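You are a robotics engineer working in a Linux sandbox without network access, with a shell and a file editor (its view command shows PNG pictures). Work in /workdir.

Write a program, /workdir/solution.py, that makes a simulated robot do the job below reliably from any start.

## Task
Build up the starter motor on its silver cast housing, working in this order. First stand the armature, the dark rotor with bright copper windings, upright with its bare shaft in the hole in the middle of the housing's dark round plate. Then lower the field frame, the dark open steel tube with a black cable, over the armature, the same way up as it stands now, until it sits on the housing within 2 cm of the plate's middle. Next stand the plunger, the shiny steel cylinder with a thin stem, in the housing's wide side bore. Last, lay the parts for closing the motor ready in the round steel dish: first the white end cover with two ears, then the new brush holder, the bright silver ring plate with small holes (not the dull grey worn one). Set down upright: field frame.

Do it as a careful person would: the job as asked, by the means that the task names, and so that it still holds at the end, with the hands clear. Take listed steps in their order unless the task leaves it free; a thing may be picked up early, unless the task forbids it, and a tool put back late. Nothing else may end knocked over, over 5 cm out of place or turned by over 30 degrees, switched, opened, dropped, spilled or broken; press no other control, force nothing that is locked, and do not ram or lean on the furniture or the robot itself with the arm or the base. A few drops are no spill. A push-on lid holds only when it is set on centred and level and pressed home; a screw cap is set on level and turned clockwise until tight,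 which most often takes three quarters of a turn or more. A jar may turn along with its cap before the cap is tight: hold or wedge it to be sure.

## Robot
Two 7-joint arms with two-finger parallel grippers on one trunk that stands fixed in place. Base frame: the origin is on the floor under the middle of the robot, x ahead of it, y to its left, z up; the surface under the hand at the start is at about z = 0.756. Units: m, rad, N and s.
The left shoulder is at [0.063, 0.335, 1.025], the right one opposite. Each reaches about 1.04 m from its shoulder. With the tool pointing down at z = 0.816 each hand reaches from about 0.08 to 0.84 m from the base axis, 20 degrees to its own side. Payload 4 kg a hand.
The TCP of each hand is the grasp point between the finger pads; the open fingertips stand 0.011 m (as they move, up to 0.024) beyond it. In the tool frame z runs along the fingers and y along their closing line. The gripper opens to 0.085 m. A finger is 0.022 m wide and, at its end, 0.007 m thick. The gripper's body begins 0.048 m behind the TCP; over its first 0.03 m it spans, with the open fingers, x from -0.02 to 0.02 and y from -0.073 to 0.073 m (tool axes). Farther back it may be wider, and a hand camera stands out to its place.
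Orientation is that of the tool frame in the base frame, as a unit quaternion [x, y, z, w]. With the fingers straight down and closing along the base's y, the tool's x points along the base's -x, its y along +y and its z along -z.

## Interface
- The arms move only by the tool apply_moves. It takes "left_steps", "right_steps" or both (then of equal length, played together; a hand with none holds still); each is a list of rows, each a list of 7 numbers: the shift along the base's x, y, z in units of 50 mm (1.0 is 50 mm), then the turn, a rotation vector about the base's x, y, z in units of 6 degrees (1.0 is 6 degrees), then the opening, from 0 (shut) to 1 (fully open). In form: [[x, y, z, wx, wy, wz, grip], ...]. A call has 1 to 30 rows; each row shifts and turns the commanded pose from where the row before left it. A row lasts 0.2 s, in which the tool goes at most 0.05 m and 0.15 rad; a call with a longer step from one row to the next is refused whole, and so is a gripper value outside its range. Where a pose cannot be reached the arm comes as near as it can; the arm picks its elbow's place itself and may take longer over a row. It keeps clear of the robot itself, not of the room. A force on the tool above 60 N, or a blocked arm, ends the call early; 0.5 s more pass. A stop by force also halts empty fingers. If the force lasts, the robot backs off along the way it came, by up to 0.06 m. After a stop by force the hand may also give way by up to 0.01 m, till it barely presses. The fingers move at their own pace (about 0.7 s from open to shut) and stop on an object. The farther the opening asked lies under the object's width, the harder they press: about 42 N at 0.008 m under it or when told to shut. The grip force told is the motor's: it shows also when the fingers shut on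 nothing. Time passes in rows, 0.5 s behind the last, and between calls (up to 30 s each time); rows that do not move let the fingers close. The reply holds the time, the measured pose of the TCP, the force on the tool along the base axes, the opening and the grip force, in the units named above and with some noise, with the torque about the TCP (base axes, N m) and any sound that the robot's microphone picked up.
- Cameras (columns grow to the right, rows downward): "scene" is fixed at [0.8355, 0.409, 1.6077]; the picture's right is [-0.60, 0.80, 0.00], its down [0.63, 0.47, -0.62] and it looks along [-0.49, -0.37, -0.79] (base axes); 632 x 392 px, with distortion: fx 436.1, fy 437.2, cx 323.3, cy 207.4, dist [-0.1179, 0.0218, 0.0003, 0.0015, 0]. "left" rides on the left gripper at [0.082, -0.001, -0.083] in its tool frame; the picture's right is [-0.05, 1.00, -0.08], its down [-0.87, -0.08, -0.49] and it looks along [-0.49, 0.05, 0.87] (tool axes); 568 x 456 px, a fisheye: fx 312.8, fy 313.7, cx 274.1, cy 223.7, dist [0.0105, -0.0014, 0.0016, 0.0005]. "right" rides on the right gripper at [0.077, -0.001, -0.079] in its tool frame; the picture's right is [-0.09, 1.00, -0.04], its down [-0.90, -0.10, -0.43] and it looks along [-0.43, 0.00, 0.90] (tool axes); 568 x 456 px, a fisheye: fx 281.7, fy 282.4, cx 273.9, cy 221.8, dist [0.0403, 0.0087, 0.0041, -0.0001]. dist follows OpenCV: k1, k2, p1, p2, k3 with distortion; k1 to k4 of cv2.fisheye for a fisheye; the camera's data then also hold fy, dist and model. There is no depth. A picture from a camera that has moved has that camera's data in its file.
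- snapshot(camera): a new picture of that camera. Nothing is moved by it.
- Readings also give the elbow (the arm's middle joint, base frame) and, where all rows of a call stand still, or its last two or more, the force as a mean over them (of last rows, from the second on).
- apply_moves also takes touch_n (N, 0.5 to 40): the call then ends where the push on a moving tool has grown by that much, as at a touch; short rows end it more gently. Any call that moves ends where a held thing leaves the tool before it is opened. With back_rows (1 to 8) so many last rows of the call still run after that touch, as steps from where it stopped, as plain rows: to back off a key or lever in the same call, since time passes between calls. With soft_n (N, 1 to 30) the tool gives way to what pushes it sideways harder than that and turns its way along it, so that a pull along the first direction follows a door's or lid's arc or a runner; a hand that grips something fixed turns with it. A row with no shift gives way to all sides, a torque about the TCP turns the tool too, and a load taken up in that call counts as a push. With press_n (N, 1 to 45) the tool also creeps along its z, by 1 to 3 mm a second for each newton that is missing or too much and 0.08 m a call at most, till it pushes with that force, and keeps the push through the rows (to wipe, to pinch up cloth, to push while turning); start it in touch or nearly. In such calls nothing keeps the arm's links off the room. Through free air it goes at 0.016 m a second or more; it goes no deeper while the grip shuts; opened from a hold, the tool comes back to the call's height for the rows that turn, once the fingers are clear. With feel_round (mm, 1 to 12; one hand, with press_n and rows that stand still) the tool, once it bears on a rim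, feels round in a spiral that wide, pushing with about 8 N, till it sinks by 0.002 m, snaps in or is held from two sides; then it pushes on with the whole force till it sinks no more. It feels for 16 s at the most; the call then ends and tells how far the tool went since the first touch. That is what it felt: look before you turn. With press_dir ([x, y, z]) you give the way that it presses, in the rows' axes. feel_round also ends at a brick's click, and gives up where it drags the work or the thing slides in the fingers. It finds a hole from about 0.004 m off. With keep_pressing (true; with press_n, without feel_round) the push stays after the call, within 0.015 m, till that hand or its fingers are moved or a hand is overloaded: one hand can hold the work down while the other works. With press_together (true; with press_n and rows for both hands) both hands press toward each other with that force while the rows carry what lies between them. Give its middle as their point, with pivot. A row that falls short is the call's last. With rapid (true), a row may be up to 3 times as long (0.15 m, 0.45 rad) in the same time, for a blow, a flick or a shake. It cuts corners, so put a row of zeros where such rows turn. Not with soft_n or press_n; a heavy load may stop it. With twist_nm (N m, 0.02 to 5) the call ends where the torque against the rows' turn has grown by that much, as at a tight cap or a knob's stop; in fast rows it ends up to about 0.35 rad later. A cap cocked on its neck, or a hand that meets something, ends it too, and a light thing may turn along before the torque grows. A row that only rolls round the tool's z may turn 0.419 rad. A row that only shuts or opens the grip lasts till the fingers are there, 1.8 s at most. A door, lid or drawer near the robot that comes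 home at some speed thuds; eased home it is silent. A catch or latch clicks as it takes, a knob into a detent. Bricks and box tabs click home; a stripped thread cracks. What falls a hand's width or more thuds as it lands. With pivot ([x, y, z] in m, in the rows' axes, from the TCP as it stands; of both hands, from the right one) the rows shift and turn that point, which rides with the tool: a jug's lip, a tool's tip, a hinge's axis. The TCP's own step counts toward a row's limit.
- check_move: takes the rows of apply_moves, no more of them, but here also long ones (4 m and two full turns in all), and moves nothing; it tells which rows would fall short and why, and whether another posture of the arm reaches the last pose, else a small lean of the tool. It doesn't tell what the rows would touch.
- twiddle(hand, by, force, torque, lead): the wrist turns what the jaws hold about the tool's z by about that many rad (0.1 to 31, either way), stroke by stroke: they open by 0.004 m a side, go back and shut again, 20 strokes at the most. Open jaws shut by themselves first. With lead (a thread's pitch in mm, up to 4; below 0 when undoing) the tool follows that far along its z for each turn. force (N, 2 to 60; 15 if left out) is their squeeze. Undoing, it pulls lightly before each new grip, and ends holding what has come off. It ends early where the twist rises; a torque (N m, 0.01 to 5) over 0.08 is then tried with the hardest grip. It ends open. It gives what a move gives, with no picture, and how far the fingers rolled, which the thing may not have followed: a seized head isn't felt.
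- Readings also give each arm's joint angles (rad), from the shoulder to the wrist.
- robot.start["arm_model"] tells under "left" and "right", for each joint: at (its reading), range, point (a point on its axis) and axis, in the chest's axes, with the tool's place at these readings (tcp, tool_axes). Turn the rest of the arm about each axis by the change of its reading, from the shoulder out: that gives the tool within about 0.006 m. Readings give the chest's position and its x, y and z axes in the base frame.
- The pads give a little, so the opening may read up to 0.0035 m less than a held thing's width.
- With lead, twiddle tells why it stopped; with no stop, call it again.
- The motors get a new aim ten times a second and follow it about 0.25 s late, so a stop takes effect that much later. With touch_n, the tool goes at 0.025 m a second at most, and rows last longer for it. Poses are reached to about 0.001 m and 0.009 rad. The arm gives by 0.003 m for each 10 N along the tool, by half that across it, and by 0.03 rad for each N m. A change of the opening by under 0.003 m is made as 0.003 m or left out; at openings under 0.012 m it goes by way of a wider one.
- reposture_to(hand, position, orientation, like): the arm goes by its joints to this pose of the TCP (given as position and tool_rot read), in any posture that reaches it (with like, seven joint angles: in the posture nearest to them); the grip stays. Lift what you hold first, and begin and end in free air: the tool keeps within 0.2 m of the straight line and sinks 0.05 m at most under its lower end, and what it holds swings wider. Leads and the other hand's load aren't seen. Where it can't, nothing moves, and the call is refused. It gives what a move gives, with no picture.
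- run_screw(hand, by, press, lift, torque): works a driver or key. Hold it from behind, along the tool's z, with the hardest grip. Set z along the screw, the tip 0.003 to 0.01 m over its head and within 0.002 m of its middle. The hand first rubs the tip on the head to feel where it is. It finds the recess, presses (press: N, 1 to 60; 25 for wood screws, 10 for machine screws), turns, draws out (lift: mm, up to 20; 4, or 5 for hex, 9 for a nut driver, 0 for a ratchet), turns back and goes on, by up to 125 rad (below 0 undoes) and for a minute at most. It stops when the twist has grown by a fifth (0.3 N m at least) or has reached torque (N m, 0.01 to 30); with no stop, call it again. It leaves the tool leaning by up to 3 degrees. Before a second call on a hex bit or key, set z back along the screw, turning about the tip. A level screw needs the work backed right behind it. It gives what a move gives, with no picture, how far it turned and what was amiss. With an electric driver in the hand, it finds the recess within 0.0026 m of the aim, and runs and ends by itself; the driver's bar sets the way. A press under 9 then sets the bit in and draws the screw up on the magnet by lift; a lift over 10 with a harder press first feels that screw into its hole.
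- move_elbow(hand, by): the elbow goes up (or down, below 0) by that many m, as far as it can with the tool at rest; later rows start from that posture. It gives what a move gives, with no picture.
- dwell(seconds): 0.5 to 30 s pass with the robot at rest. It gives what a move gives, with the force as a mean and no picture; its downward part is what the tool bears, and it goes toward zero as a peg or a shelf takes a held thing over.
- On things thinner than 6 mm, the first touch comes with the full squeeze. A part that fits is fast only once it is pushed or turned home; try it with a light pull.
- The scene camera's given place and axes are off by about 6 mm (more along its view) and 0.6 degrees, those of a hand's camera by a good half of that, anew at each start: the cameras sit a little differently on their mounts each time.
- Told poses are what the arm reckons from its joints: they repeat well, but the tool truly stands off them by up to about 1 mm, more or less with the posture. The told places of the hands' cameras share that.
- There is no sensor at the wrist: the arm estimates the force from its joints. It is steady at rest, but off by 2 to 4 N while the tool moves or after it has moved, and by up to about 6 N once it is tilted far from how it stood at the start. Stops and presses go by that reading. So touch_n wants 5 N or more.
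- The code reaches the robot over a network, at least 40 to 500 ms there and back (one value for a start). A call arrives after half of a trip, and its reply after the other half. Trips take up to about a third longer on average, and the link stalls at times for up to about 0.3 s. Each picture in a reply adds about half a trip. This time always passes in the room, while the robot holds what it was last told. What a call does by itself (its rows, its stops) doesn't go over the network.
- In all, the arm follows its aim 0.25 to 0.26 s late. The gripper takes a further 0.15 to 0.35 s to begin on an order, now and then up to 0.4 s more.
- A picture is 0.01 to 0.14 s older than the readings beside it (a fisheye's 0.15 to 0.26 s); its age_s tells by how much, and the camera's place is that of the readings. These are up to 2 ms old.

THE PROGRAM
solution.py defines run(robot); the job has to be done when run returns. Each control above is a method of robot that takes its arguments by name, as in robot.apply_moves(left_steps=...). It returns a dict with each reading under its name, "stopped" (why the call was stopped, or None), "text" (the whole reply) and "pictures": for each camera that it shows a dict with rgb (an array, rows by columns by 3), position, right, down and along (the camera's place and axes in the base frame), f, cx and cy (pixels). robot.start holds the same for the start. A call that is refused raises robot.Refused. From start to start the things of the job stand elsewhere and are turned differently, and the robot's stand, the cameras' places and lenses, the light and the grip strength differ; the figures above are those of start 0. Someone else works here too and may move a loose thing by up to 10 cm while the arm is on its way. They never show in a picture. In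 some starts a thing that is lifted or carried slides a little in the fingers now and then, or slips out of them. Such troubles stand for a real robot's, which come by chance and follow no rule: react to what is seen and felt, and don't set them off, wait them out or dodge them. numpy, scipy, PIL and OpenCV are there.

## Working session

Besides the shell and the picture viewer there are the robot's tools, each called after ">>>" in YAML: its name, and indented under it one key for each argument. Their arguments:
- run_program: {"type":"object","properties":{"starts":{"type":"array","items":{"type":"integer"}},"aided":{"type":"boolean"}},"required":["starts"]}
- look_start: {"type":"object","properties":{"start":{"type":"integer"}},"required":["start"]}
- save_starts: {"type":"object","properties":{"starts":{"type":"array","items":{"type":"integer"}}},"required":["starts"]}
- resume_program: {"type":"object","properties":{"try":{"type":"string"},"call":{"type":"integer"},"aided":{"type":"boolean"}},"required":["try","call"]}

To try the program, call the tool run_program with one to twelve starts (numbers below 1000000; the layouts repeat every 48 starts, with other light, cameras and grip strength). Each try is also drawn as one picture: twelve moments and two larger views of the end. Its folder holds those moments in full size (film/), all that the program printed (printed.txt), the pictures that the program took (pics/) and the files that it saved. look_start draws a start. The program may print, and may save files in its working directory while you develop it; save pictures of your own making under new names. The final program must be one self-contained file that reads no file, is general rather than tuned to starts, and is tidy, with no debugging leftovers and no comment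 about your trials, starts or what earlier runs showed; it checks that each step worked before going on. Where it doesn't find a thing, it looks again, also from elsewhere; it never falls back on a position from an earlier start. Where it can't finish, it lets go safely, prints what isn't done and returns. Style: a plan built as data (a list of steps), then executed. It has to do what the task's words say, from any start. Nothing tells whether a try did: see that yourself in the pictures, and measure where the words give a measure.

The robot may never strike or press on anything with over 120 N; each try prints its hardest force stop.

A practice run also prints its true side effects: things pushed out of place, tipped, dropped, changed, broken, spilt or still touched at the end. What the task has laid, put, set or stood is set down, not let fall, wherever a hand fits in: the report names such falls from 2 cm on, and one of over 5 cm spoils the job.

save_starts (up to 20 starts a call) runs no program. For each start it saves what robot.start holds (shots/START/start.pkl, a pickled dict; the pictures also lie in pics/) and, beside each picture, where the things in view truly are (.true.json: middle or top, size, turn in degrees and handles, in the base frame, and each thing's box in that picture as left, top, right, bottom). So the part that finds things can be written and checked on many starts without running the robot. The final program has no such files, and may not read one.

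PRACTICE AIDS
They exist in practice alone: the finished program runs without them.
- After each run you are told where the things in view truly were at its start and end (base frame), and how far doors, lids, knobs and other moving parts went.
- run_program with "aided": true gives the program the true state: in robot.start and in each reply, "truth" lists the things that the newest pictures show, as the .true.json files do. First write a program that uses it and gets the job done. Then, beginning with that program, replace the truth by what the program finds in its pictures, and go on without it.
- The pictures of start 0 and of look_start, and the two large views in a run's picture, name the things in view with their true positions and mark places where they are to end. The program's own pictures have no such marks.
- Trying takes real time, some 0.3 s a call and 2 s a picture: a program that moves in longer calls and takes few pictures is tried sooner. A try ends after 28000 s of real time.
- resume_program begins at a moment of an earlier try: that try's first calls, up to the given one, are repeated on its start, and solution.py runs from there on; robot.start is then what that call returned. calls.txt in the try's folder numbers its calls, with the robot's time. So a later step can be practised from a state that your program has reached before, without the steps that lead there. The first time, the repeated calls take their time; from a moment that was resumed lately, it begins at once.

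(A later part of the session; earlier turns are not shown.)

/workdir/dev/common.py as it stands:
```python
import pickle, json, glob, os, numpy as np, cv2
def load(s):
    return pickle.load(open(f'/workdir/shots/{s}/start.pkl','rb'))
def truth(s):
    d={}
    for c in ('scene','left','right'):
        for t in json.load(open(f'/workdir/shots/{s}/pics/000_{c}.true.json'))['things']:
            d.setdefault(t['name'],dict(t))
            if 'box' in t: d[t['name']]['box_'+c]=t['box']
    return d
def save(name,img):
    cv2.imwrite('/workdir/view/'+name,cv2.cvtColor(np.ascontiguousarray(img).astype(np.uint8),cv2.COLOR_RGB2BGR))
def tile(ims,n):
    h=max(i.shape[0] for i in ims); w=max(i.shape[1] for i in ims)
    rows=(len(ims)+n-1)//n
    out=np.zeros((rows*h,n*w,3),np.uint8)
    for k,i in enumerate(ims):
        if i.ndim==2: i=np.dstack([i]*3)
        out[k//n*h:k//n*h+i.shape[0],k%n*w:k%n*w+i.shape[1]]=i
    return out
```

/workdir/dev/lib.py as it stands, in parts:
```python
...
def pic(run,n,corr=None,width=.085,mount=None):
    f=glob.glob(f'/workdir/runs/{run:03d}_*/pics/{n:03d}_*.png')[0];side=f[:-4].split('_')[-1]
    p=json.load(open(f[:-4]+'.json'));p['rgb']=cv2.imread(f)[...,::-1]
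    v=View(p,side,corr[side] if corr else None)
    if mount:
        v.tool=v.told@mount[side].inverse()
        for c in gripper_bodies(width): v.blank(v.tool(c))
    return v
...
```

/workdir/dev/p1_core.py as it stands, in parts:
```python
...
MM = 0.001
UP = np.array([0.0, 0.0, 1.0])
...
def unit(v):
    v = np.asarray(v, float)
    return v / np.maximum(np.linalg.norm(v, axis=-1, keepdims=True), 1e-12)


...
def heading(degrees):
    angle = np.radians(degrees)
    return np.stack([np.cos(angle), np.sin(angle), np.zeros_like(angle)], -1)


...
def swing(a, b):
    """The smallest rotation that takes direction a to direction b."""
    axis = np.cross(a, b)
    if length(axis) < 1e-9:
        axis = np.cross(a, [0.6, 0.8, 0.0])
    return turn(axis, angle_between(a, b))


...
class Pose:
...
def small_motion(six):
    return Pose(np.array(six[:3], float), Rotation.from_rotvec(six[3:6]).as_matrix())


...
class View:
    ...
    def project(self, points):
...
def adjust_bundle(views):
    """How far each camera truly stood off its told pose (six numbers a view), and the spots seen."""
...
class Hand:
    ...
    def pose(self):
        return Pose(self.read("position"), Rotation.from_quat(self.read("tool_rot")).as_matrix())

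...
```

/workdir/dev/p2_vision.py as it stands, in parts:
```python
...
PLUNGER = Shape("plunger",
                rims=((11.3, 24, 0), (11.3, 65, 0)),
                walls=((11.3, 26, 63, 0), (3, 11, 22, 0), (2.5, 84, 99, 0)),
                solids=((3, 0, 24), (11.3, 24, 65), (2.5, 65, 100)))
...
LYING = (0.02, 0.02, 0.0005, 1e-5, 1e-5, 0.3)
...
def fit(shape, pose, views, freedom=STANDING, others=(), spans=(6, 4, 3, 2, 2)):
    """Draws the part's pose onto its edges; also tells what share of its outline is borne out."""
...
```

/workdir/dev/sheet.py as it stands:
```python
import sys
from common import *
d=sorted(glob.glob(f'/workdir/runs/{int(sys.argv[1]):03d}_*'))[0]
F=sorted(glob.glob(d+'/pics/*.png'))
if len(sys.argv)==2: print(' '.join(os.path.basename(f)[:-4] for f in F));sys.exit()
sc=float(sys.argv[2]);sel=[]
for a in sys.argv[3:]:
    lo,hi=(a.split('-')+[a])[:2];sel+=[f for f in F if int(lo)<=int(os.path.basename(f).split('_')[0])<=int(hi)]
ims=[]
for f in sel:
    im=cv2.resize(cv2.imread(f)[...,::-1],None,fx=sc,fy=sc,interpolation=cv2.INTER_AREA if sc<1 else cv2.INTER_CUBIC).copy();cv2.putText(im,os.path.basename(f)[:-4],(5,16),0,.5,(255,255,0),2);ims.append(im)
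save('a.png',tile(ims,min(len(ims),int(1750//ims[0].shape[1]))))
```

View /workdir/start0/pics/000_scene.png

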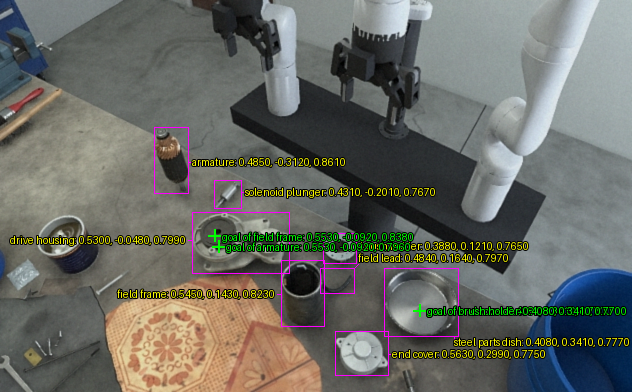

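View /workdir/runs/007_start0/film.png

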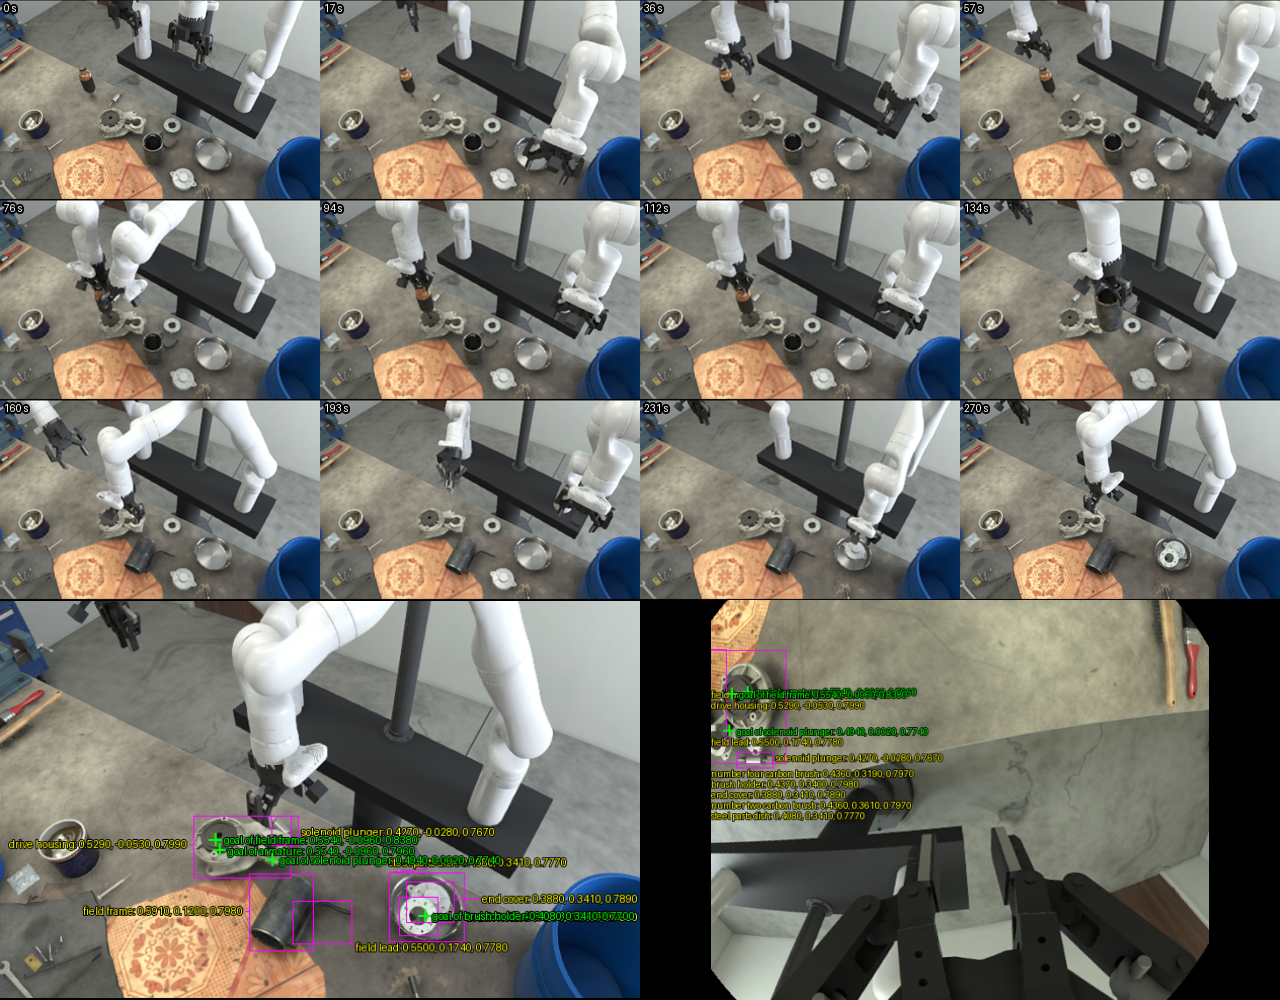

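```bash
cd /workdir; cat runs/007_start0/printed.txt | cut -c1-260 | head -120; python3 -c "
import json
for t in json.load(open('shots/0/pics/000_scene.true.json'))['things']: print({k:v for k,v in t.items() if k!='box'})
"
```

```text
left [-1.7 -2.5 -1.  -2.9  3.3 -1.7] [0.2 0.2 0.1 0.3 0.5 0.4]
right [ -1.6  -1.7 -10.9   0.7  -1.6   3.9] [0.1 0.1 0.1 0.3 0.5 0.5]
bench 0.7573488093664412
housing [552.8 -91.7 756.7] 0.79
side bore [498.5   9.9 756.6] 0.8
armature [ 484.7 -311.   756.4] 0.74
field frame [553.1 146.6 757.1] 0.82
end cover [562.7 299.8 757. ] 0.8
brush holder [388.4 121.3 756.9] 0.97
dish [408.3 340.9 756.8] 0.83
plunger [ 382.5 -206.7  768.2] 0.81
hover [ 484.8 -311.4  756.5] 0.7187827620447552
    settle [-0.5  0.7  0.1]
    settle [-0.1 -0.2  0. ]
pre t 63.1 [ 484.8 -310.8  956.3] F [ 1.4 -1.3  2.2] w 40.1  []
grasp t 64.9 [ 484.8 -310.9  956.4] F [ 1.1 -1.5  2.7] w 31.6  []
lift t 67.3 [ 484.4 -310.8 1056.1] F [  0.2   0.6 -10.8] w 31.6  []
held [ -0.3   0.9 200. ] [  1.4   1.  202.8] [ -1.4  -0.1 -57.3] 0.8665864642928862
over t 70.9 [ 553.1  -91.2 1056.3] F [ 4.4 -2.6 -9.8] w 31.6  []
   TRUTH {'name': 'armature', 'centre': [0.554, -0.092, 0.961], 'yaw': -4.0, 'tilt': 0, 'foot_top_z': [0.855, 1.067]}
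held [  3.1   0.9 202.6] [ -1.7  -0.1 -57.3] 0.7562415574046779 plate [552.9 -92.  756.7]
stopped stopped in row 5 (left hand): the force on the tool passed its limit at 71 N (the readings are from after the stop) (hand on the other arm); the commanded pose is now the measured one
UNREACHABLE [590.1 -46.8 983.5]
held [  5.9  -4.5 199.5] [ -1.2   1.  -57.3] 0.5230816514092439 plate [552.8 -91.8 756.8]
held [  6.9  -6.3 199.6] [ -1.8   2.1 -57.2] 0.4805408045580777 plate [552.8 -91.9 756.7]
held [  6.4  -6.9 199.5] [ -1.4   2.3 -57.2] 0.5499112243568843 plate [552.9 -91.9 756.5]
    settle [-0.1 -0.2  0.8]
peck t 85.9 [ 551.5  -91.2 1036.6] F [ 2.1  0.2 -4.4] w 31.6 stopped in row 6 (right hand): the force on the tool changed by as much as was asked; the commanded pose now lies on the row's line, as far along as the tool got []
[ 1.   0.2 79.6]
    settle [0.8 0.1 0.5]
    settle [-0.3 -0.2  0.5]
    settle [-0.3  0.1 -0.6]
peck t 92.7 [ 553.1  -91.1 1036.8] F [ 1.9 -1.4 -6.3] w 31.6 stopped in row 6 (right hand): the force on the tool changed by as much as was asked; the commanded pose now lies on the row's line, as far along as the tool got []
[ 1.4  0.5 79.7]
    settle [1.4 0.4 0.5]
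    settle [-0.5 -0.1 -0.1]
    settle [-0.1 -0.  -0. ]
peck t 98.5 [ 550.7  -90.7 1036.6] F [ 1.1  1.  -5.7] w 31.6 stopped in row 7 (right hand): the force on the tool changed by as much as was asked; the commanded pose now lies on the row's line, as far along as the tool got []
[-1.   0.9 79.5]
    settle [-0.2  1.3 -0.2]
    settle [-0.3 -0.5  0.3]
    settle [ 0.3  0.1 -0.1]
peck t 105.7 [ 551.3  -90.1 1036.5] F [ 0.9  1.9 -5.2] w 31.6 stopped in row 6 (right hand): the force on the tool changed by as much as was asked; the commanded pose now lies on the row's line, as far along as the tool got []
[ 1.   0.6 79.5]
    settle [0.6 1.2 0.3]
    settle [0.2 0.1 0. ]
peck t 110.2 [ 551.7  -90.8 1036.4] F [ 0.8 -1.3 -5.1] w 31.6 stopped in row 7 (right hand): the force on the tool changed by as much as was asked; the commanded pose now lies on the row's line, as far along as the tool got []
[ 0.7 -0.7 79.4]
down t 111.5 [ 552.   -90.6 1036.3] F [ 0.8 -1.6 -4.1] w 31.6 stopped in row 3 (right hand): the force on the tool changed by as much as was asked; the commanded pose now lies on the row's line, as far along as the tool got []
[ 1.  -0.5 79.3]
t: 111.5
left_position: [0.4193, 0.4143, 1.0987]
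left_tool_rot: [1.0, 0.006, 0.024, -0.019]
left_wrist_force: [-1.1, -0.1, 0.1]
left_ft_torque: [0.02, -0.04, 0.13]
left_gripper_width: 0.0853
left_grip_force: 0.0
left_joint angles: [0.517, 0.101, 0.822, 1.613, -0.052, 1.401, 0.297]
left_elbow: [0.1051, 0.3131, 1.4428]
right_position: [0.552, -0.0906, 1.0363]
right_tool_rot: [0.985, 0.171, -0.009, 0.025]
right_wrist_force: [0.8, -1.6, -4.1]
right_ft_torque: [0.45, -0.19, -0.06]
right_gripper_width: 0.0316
right_grip_force: 42.0
right_joint angles: [0.611, 0.62, 0.284, 1.035, -0.12, 1.536, -0.024]
right_elbow: [0.264, -0.1939, 1.366]
right joints allow a turn about the tool's z of: [3.491, -3.491]
chest position: [0.0001, -0.0001, 1.0249]
chest axes: [[1.0, 0.0, -0.0002], [0.0, 1.0, 0.0], [0.0002, 0.0, 1.0]]
stops so far: 1, the hardest at 71 N
stopped in row 3 (right hand): the force on the tool changed by as much as was asked; the commanded pose now lies on the row's line, as far along as the tool got
   TRUTH {'name': 'armature', 'centre': [1.014, 0.346, 0.786], 'yaw': -129.0, 'tilt': 91, 'foot_top_z': [0.752, 0.82]}
   TRUTH {'name': 'drive housing', 'centre': [0.53, -0.051, 0.799], 'yaw': -84.0, 'tilt': 0, 'foot_top_z': [0.756, 0.842]}
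stands [ 9.3 -2.1 35.5] [-3.1  1.2 57.2] 0.42702454090503766
cable 177.0 [459.  481.2 489.2]
hover [555.3 146.7 756.9] 0.5825725284070908
grasp t 129.1 [552.9 147.1 886.3] F [-0.4  0.5  3.3] w 77.5  ['thud']
lift t 133.6 [ 553.4  146.5 1160.9] F [ -1.7   1.7 -15.8] w 77.5  ['thud']
held [ -0.3  -0.3 129.2] [  5.3   1.1 129.2] [ -1.5  -0.1 -57.3] 0.696202995580778
UNREACHABLE [ 552.5  -91.5 1161.5]
over t 136.6 [ 552.5   27.3 1160.4] F [  0.    0.8 -15.7] w 77.5  ['thud']
held [  6.2   0.4 129.1] [ -1.7  -0.  -57.3] 0.7372485100497138
down t 144.6 [ 551.3   27.  1117.8] F [ -2.5  -0.1 -14.3] w 77.5  ['thud']
[ -0.9 119.2 231.3]
down t 147.7 [ 551.7   27.6 1076.2] F [ -1.3   1.1 -14.7] w 77.5  ['thud']
[ -0.5 119.8 189.7]
down t 151.0 [ 550.6   27.4 1033.2] F [ -1.    1.2 -14. ] w 77.5  ['thud']
[ -1.6 119.6 146.7]
down t 154.9 [552.1  27.  992.5] F [ -0.9   0.5 -16.3] w 77.5  ['thud']
[ -0.1 118.9 106. ]
down t 157.6 [551.9  27.2 961.9] F [ -0.3   1.1 -12.4] w 77.5 stopped in row 10 (left hand): the force on the tool changed by as much as was asked; the commanded pose now lies on the row's line, as far along as the tool got ['thud']
[ -0.3 119.1  75.4]
   TRUTH {'name': 'armature', 'centre': [1.014, 0.346, 0.786], 'yaw': -129.0, 'tilt': 91, 'foot_top_z': [0.752, 0.82]}
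   TRUTH {'name': 'field frame', 'centre': [0.548, 0.023, 0.899], 'yaw': -142.0, 'tilt': 1, 'foot_top_z': [0.83, 0.967]}
   TRUTH {'name': 'armature', 'centre': [1.014, 0.346, 0.786], 'yaw': -129.0, 'tilt': 91, 'foot_top_z': [0.752, 0.82]}
   TRUTH {'name': 'field frame', 'centre': [0.591, 0.12, 0.798], 'yaw': 104.0, 'tilt': 90, 'foot_top_z': [0.746, 0.85]}
   TRUTH {'name': 'drive housing', 'centre': [0.529, -0.053, 0.799], 'yaw': -81.0, 'tilt': 0, 'foot_top_z': [0.756, 0.842]}
   TRUTH {}
plunger [ 382.2 -208.   768.3] 8.163051393525189 0.8538203856480111
at t 181.9 [ 471.4 -195.   785.7] F [ 2.1 -0.3  6.2] w 29.9  ['thud']
grasp t 184.4 [ 471.4 -194.9  786.1] F [ 2.  -0.4  6.9] w 12.2  ['thud']
lift t 187.3 [ 471.4 -194.9  935.3] F [-0.1 -1.6  2.9] w 12.2  ['thud']
   TRUTH {'name': 'solenoid plunger', 'centre': [0.431, -0.202, 0.916], 'yaw': 104.0, 'tilt': 90, 'foot_top_z': [0.905, 0.928]}
az 28.120975391405565 False
az 208.12097539140558 False
az -61.879024608594435 True
UNREACHABLE [482.6   1.7 937.5]
over t 192.8 [421.2 -80.2 949.5] F [ 1.5  0.7 -1.4] w 11.9  ['thud']
   TRUTH {'name': 'solenoid plunger', 'centre': [0.424, -0.079, 0.904], 'yaw': 30.0, 'tilt': 159, 'foot_top_z': [0.853, 0.955]}
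held [-78.6   0.3  47.7] [-77.7   0.5  47.6] [18.9 10.3 53.1] 0.74420685439592
down t 199.6 [422.4 -79.  917.7] F [ 0.   2.2 -2.8] w 11.9  ['thud']
[-90.7 -96.9  70.7]
UNREACHABLE [389.5 -96.6 950.9]
   TRUTH {'name': 'solenoid plunger', 'centre': [0.427, -0.028, 0.767], 'yaw': 169.0, 'tilt': 90, 'foot_top_z': [0.752, 0.782]}
ears 102.0
grasp t 219.5 [563.1 299.8 807.2] F [-1.   1.2  2.2] w 36.0  ['thud']
down t 227.6 [389.4 341.  821.3] F [-1.7  1.9  2.6] w 36.0 stopped in row 12 (left hand): the force on the tool changed by as much as was asked; the commanded pose now lies on the row's line, as far along as the tool got ['thud']
   TRUTH {'name': 'end cover', 'centre': [0.389, 0.341, 0.789], 'yaw': 87.0, 'tilt': 0, 'foot_top_z': [0.77, 0.808]}
   TRUTH {'name': 'steel parts dish', 'centre': [0.408, 0.341, 0.777], 'yaw': -44.0, 'tilt': 0, 'foot_top_z': [0.756, 0.798]}
{'name': 'armature', 'centre': [0.485, -0.312, 0.861], 'size': [0.058, 0.058, 0.211], 'yaw': -4.0, 'tilt': 0, 'foot_top_z': [0.756, 0.967]}
{'name': 'housing bearing bore', 'top': [0.553, -0.092, 0.796], 'size': [0.015, 0.015], 'yaw': -84.0}
{'name': 'field frame', 'centre': [0.545, 0.143, 0.823], 'size': [0.095, 0.077, 0.135], 'yaw': -160.0, 'tilt': 0, 'foot_top_z': [0.756, 0.891]}
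{'name': 'field frame seat', 'top': [0.553, -0.092, 0.838], 'size': [0.084, 0.084], 'yaw': -84.0}
{'name': 'solenoid plunger', 'centre': [0.431, -0.201, 0.767], 'size': [0.023, 0.023, 0.1], 'yaw': -83.0, 'tilt': 90, 'foot_top_z': [0.756, 0.778]}
{'name': 'end cover', 'centre': [0.563, 0.299, 0.775], 'size': [0.11, 0.084, 0.038], 'yaw': 100.0, 'tilt': 0, 'foot_top_z': [0.756, 0.794]}
{'name': 'screw dish', 'top': [0.408, 0.341, 0.77], 'size': [0.094, 0.094], 'yaw': -44.0}
{'name': 'brush holder', 'centre': [0.388, 0.121, 0.765], 'size': [0.075, 0.075, 0.019], 'yaw': -43.0, 'tilt': 0, 'foot_top_z': [0.756, 0.775]}
{'name': 'field lead', 'centre': [0.484, 0.164, 0.797], 'corners': [[0.502, 0.151, 0.871], [0.43, 0.183, 0.76], [0.43, 0.183, 0.76], [0.502, 0.151, 0.871]], 'top_z': 0.871}
{'name': 'drive housing', 'centre': [0.53, -0.048, 0.799], 'size': [0.209, 0.184, 0.086], 'yaw': -84.0, 'tilt': 0, 'foot_top_z': [0.756, 0.842]}
{'name': 'number two carbon brush', 'centre': [0.402, 0.136, 0.764], 'moves': 'slides', 'axis': [0.69, 0.73, 0.0], 'now': -0.0, 'shut_open': [0.0, 0.007]}
{'name': 'steel parts dish', 'centre': [0.408, 0.341, 0.777], 'size': [0.15, 0.146, 0.042], 'yaw': -44.0, 'tilt': 0, 'foot_top_z': [0.756, 0.798]}
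```

```bash
cd /workdir/dev; python3 sheet.py 7; python3 sheet.py 7 1 15-19 23-24 32-36; python3 -c "
from common import *
s=load(0);print(s.keys());import pprint;pprint.pprint(s['arm_model'],width=200)"
```

```text
000_left 000_right 000_scene 005_left 009_left 013_left 016_left 020_left 023_left 027_left 032_right 036_right 039_right 043_right 046_right 050_right 053_right 057_right 067_right 071_right 077_left 080_left 117_right 125_left 132_left 135_left 139_right 141_right 143_right 146_right 148_right 150_right 155_left 163_right 166_right 173_right 177_right 184_right 187_left 189_left 191_left 208_left 216_left 227_left 232_left 239_left 242_left 246_left
dict_keys(['stopped', 'text', 't', 'left_position', 'left_tool_rot', 'left_wrist_force', 'left_ft_torque', 'left_gripper_width', 'left_grip_force', 'left_joint angles', 'left_elbow', 'right_position', 'right_tool_rot', 'right_wrist_force', 'right_ft_torque', 'right_gripper_width', 'right_grip_force', 'right_joint angles', 'right_elbow', 'chest position', 'chest axes', 'pictures', 'arm_model'])
{'left': {'at': [0.49375, 0.08029, -0.09198, 1.38876, 0.00768, 1.67272, 2.55708],
          'axis': [[0.0, 0.0, -1.0], [0.4739, 0.8806, 0.0], [0.0707, -0.038, 0.9968], [0.5524, 0.8335, -0.0074], [0.8296, -0.5489, 0.1018], [0.5518, 0.834, 0.0003], [0.0002, 0.0002, -1.0]],
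          'point': [[0.06, 0.33, -0.1284], [0.0625, 0.3347, 0.0], [0.0804, 0.3323, 0.2097], [0.0918, 0.319, 0.4194], [0.2612, 0.1993, 0.4407], [0.349, 0.141, 0.4515], [0.3489, 0.1409, 0.284]],
          'range': [[-3.05433, 3.05433], [-2.19911, 2.19911], [-3.05433, 3.05433], [0.03491, 2.53073], [-3.05433, 3.05433], [-2.04204, 2.04204], [-3.05433, 3.05433]],
          'slides': [False, False, False, False, False, False, False],
          'tcp': [0.349, 0.1409, 0.142],
          'tool_axes': [[-1.0, 0.0, -0.0002], [0.0, 1.0, 0.0002], [0.0002, 0.0002, -1.0]]},
 'right': {'at': [0.2604, 0.11746, -0.39218, 1.4022, 0.04468, 1.62961, 2.4946],
           'axis': [[0.0, 0.0, 1.0], [-0.2575, 0.9663, 0.0], [-0.1133, -0.0302, -0.9931], [-0.6047, 0.7952, 0.0448], [-0.7962, -0.6021, -0.0599], [-0.6032, 0.7976, 0.0002], [-0.0008, -0.0008, 1.0]],
           'point': [[0.06, -0.33, -0.1284],
                     [0.0614, -0.3352, 0.0],
                     [0.0869, -0.335, 0.2089],
                     [0.1068, -0.3236, 0.4181],
                     [0.2689, -0.193, 0.4309],
                     [0.3532, -0.1291, 0.4373],
                     [0.3532, -0.1288, 0.2698]],
           'range': [[-3.05433, 3.05433], [-2.19911, 2.19911], [-3.05433, 3.05433], [0.03491, 2.53073], [-3.05433, 3.05433], [-2.04204, 2.04204], [-3.05433, 3.05433]],
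           'slides': [False, False, False, False, False, False, False],
           'tcp': [0.3533, -0.1287, 0.1278],
           'tool_axes': [[-1.0, -0.0005, -0.0008], [-0.0005, 1.0, 0.0008], [0.0008, 0.0008, -1.0]]}}
```

View /workdir/view/a.png

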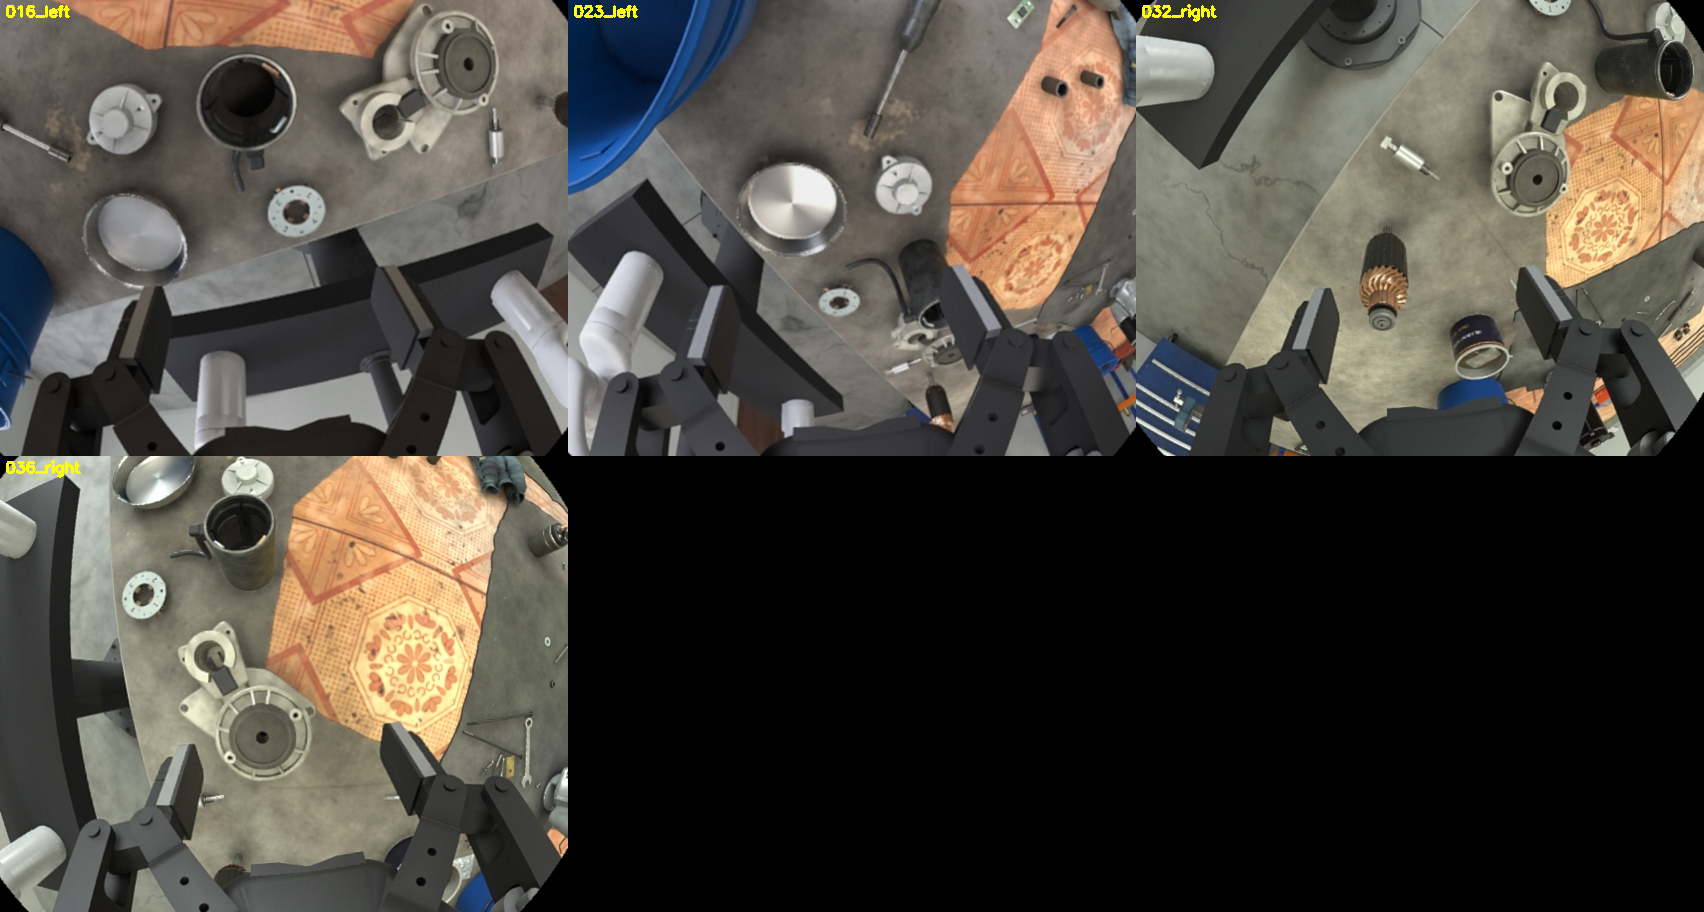

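```bash
cd /workdir/dev; cat > t8.py <<'E'
from lib import *
corr={'left':small_motion(np.array([-1.7,-2.5,-1.,-2.9,3.3,-1.7])/1000),'right':small_motion(np.array([-1.6,-1.7,-10.9,.7,-1.6,3.9])/1000)}
ims=[]
P=Pose(np.array([.3822,-.208,.7675]),swing(UP,heading(8.1)))
for n in (163,166,173,32,43,16):
    v=pic(7,n,corr)
    p,q=fit(PLUNGER,P,[v],LYING)
    side=unit(np.cross(p.z,v.pose.at-p.at))
    a,b=np.meshgrid(np.arange(-10,110,1/6),np.arange(-20,20,1/6))
    im=cv2.remap(v.rgb,v.project(p.at+a[...,None]*MM*p.z+b[...,None]*MM*side).astype(np.float32),None,cv2.INTER_CUBIC)
    for x in range(0,101,10): cv2.line(im,((x+10)*6,0),((x+10)*6,15),(255,255,0));cv2.putText(im,str(x),((x+10)*6,28),0,.4,(255,255,0))
    ims.append(im)
save('a.png',tile(ims,2))
E
python3 t8.py
```

```text
(no output)
```

View /workdir/view/a.png

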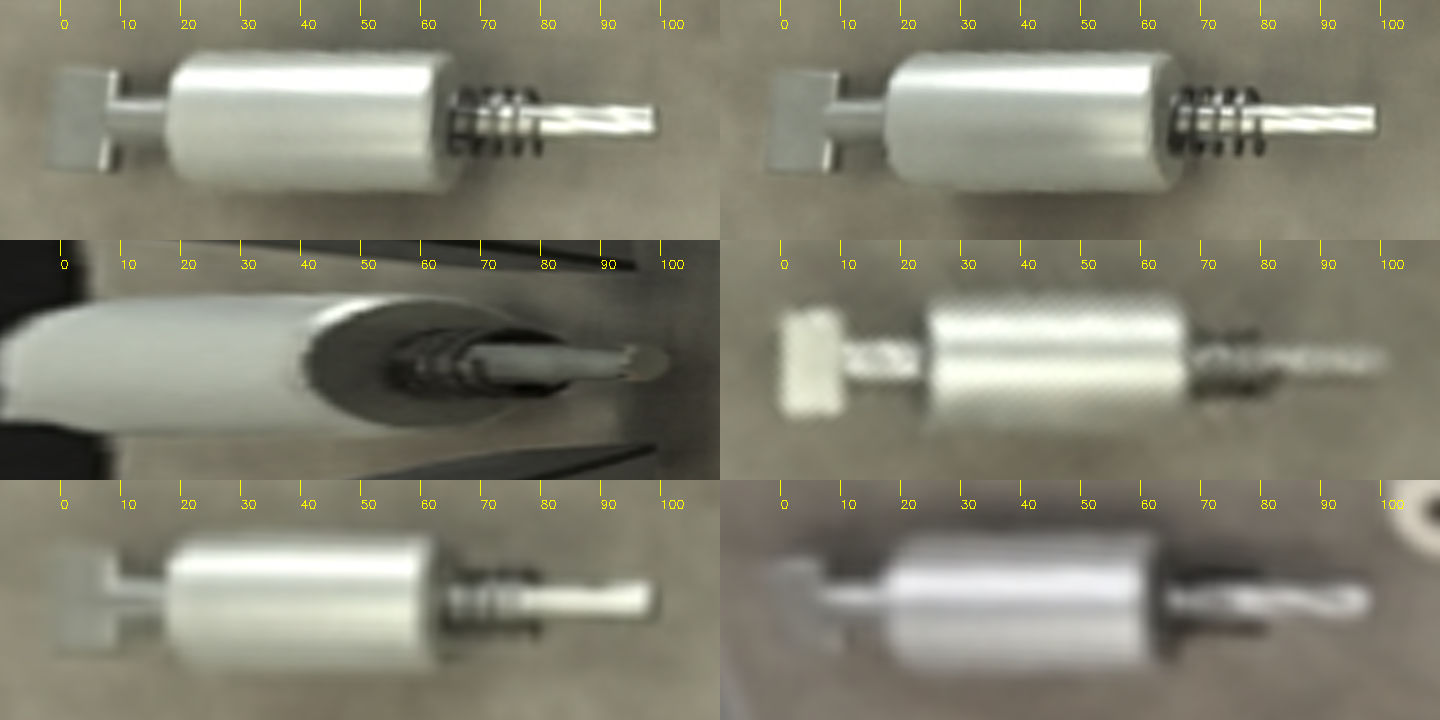

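```bash
cd /workdir/dev; df -h /workdir | tail -1; cat > t9.py <<'E'
from lib import *
print('frame yaw',sorted(int(truth(s)['field frame']['yaw']) for s in range(48) if 'field frame' in truth(s)))
V=[pic(7,n) for n in (5,9,13,16,20,23,27,32,36,39,43,46,50,53)]
off,pts=adjust_bundle(V)
im=np.zeros((1000,1800,3),np.uint8)
for p in pts[np.argsort(pts[:,2])]:
    h=p[2]-.756
    c=(60,60,60) if abs(h)<.02 else (0,0,160) if h<0 else (0,255,0) if h<.1 else (255,255,0) if h<.2 else (255,0,0) if h<.3 else (255,0,255)
    cv2.circle(im,(int(900-p[1]*1000),int(1000-p[0]*1000)),2 if h<.02 else 4,c,-1)
save('a.png',im);print(len(pts))
for v,o in zip(V,off): v.pose=v.told@small_motion(o)
a,b=np.meshgrid(np.arange(-65,65,1/4),np.arange(-65,65,1/4))
ims=[]
for v in (V[0],V[3],V[4],V[5]):
    ims.append(cv2.remap(v.rgb,v.project(np.array([.5627,.2998,.756+.026])+a[...,None]*MM*heading(100)-b[...,None]*MM*heading(190)).astype(np.float32),None,cv2.INTER_CUBIC))
save('b.png',tile(ims,2))
E
python3 t9.py
```

```text
/dev/vda        252G  1.7G   80G   3% /
frame yaw [-179, -168, -160, -158, -157, -147, -110, -107, -101, -95, -95, -95, -94, -92, -87, -87, -87, -83, -72, -71, -57, -51, -32, -27, -17, -2, -1, 1, 8, 29, 46, 46, 61, 66, 68, 80, 85, 88, 91, 94, 95, 100, 116, 165, 166, 174, 176, 177]
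656
```

View /workdir/view/a.png

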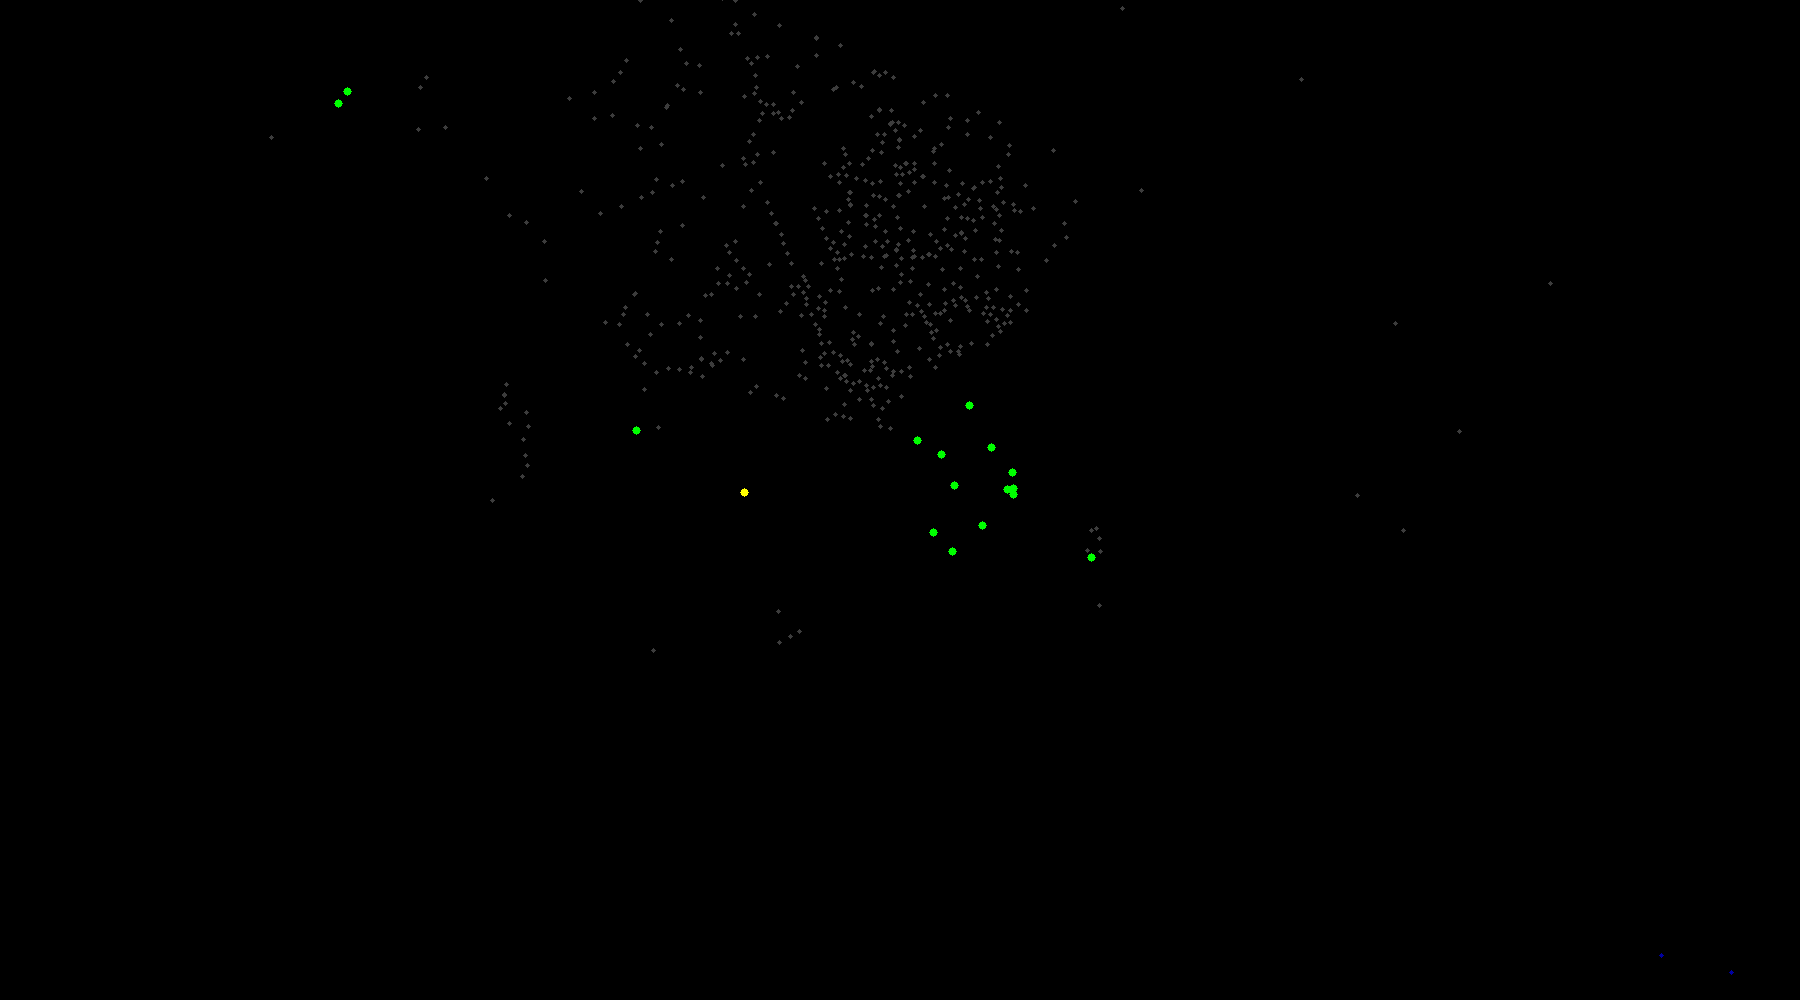

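View /workdir/view/b.png

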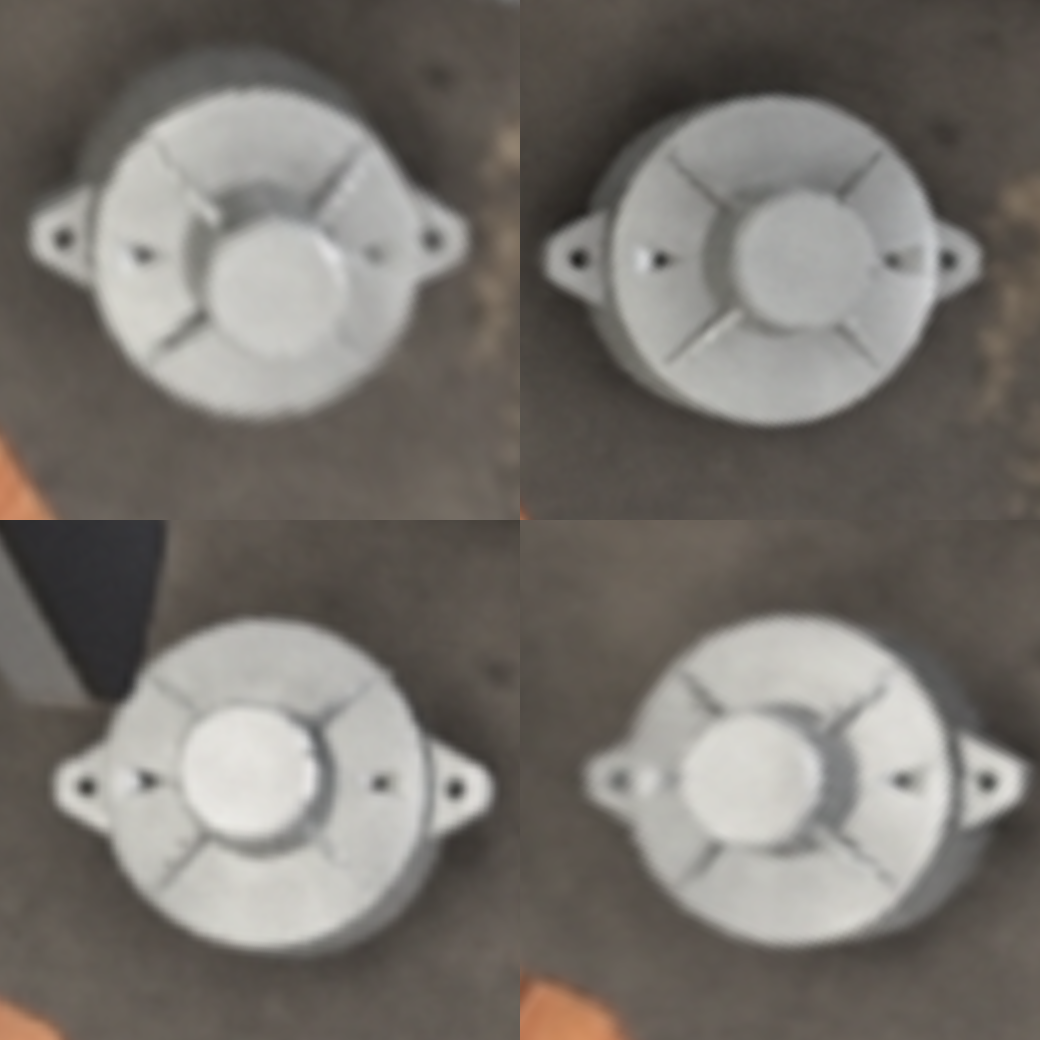

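```bash
cd /workdir/dev; cat > t9.py <<'E'
from lib import *
T={s:truth(s) for s in range(48)}
o=sorted(T,key=lambda s:-max(T[s].get(n,{'centre':[0,0]})['centre'][1] for n in('end cover','steel parts dish')))
ims=[]
for s in o[:12]:
    im=load(s)['pictures']['scene']['rgb'].copy();cv2.putText(im,str(s),(5,20),0,.7,(255,255,0),2);ims.append(im[:,100:])
save('a.png',tile(ims,3))
print([(s,T[s]['end cover']['centre'][:2]) for s in T if 'end cover' in T[s] and T[s]['end cover']['centre'][0]>.7])
print([(s,n) for s in T for n in ('end cover','steel parts dish','armature','brush holder','solenoid plunger') if n not in T[s]])
E
python3 t9.py
```

```text
[(2, [0.722, 0.231]), (16, [0.882, 0.356]), (17, [0.84, 0.309]), (19, [0.778, 0.375]), (21, [0.719, 0.187]), (25, [0.704, 0.243]), (26, [0.89, 0.357]), (31, [0.847, 0.385]), (33, [0.78, 0.325]), (35, [0.833, 0.398]), (37, [0.889, 0.272]), (38, [0.727, 0.284]), (42, [0.73, 0.272]), (44, [0.717, 0.299]), (46, [0.739, 0.502]), (47, [0.859, 0.402])]
[(21, 'steel parts dish'), (22, 'steel parts dish'), (26, 'steel parts dish'), (39, 'steel parts dish'), (42, 'steel parts dish'), (44, 'steel parts dish')]
```

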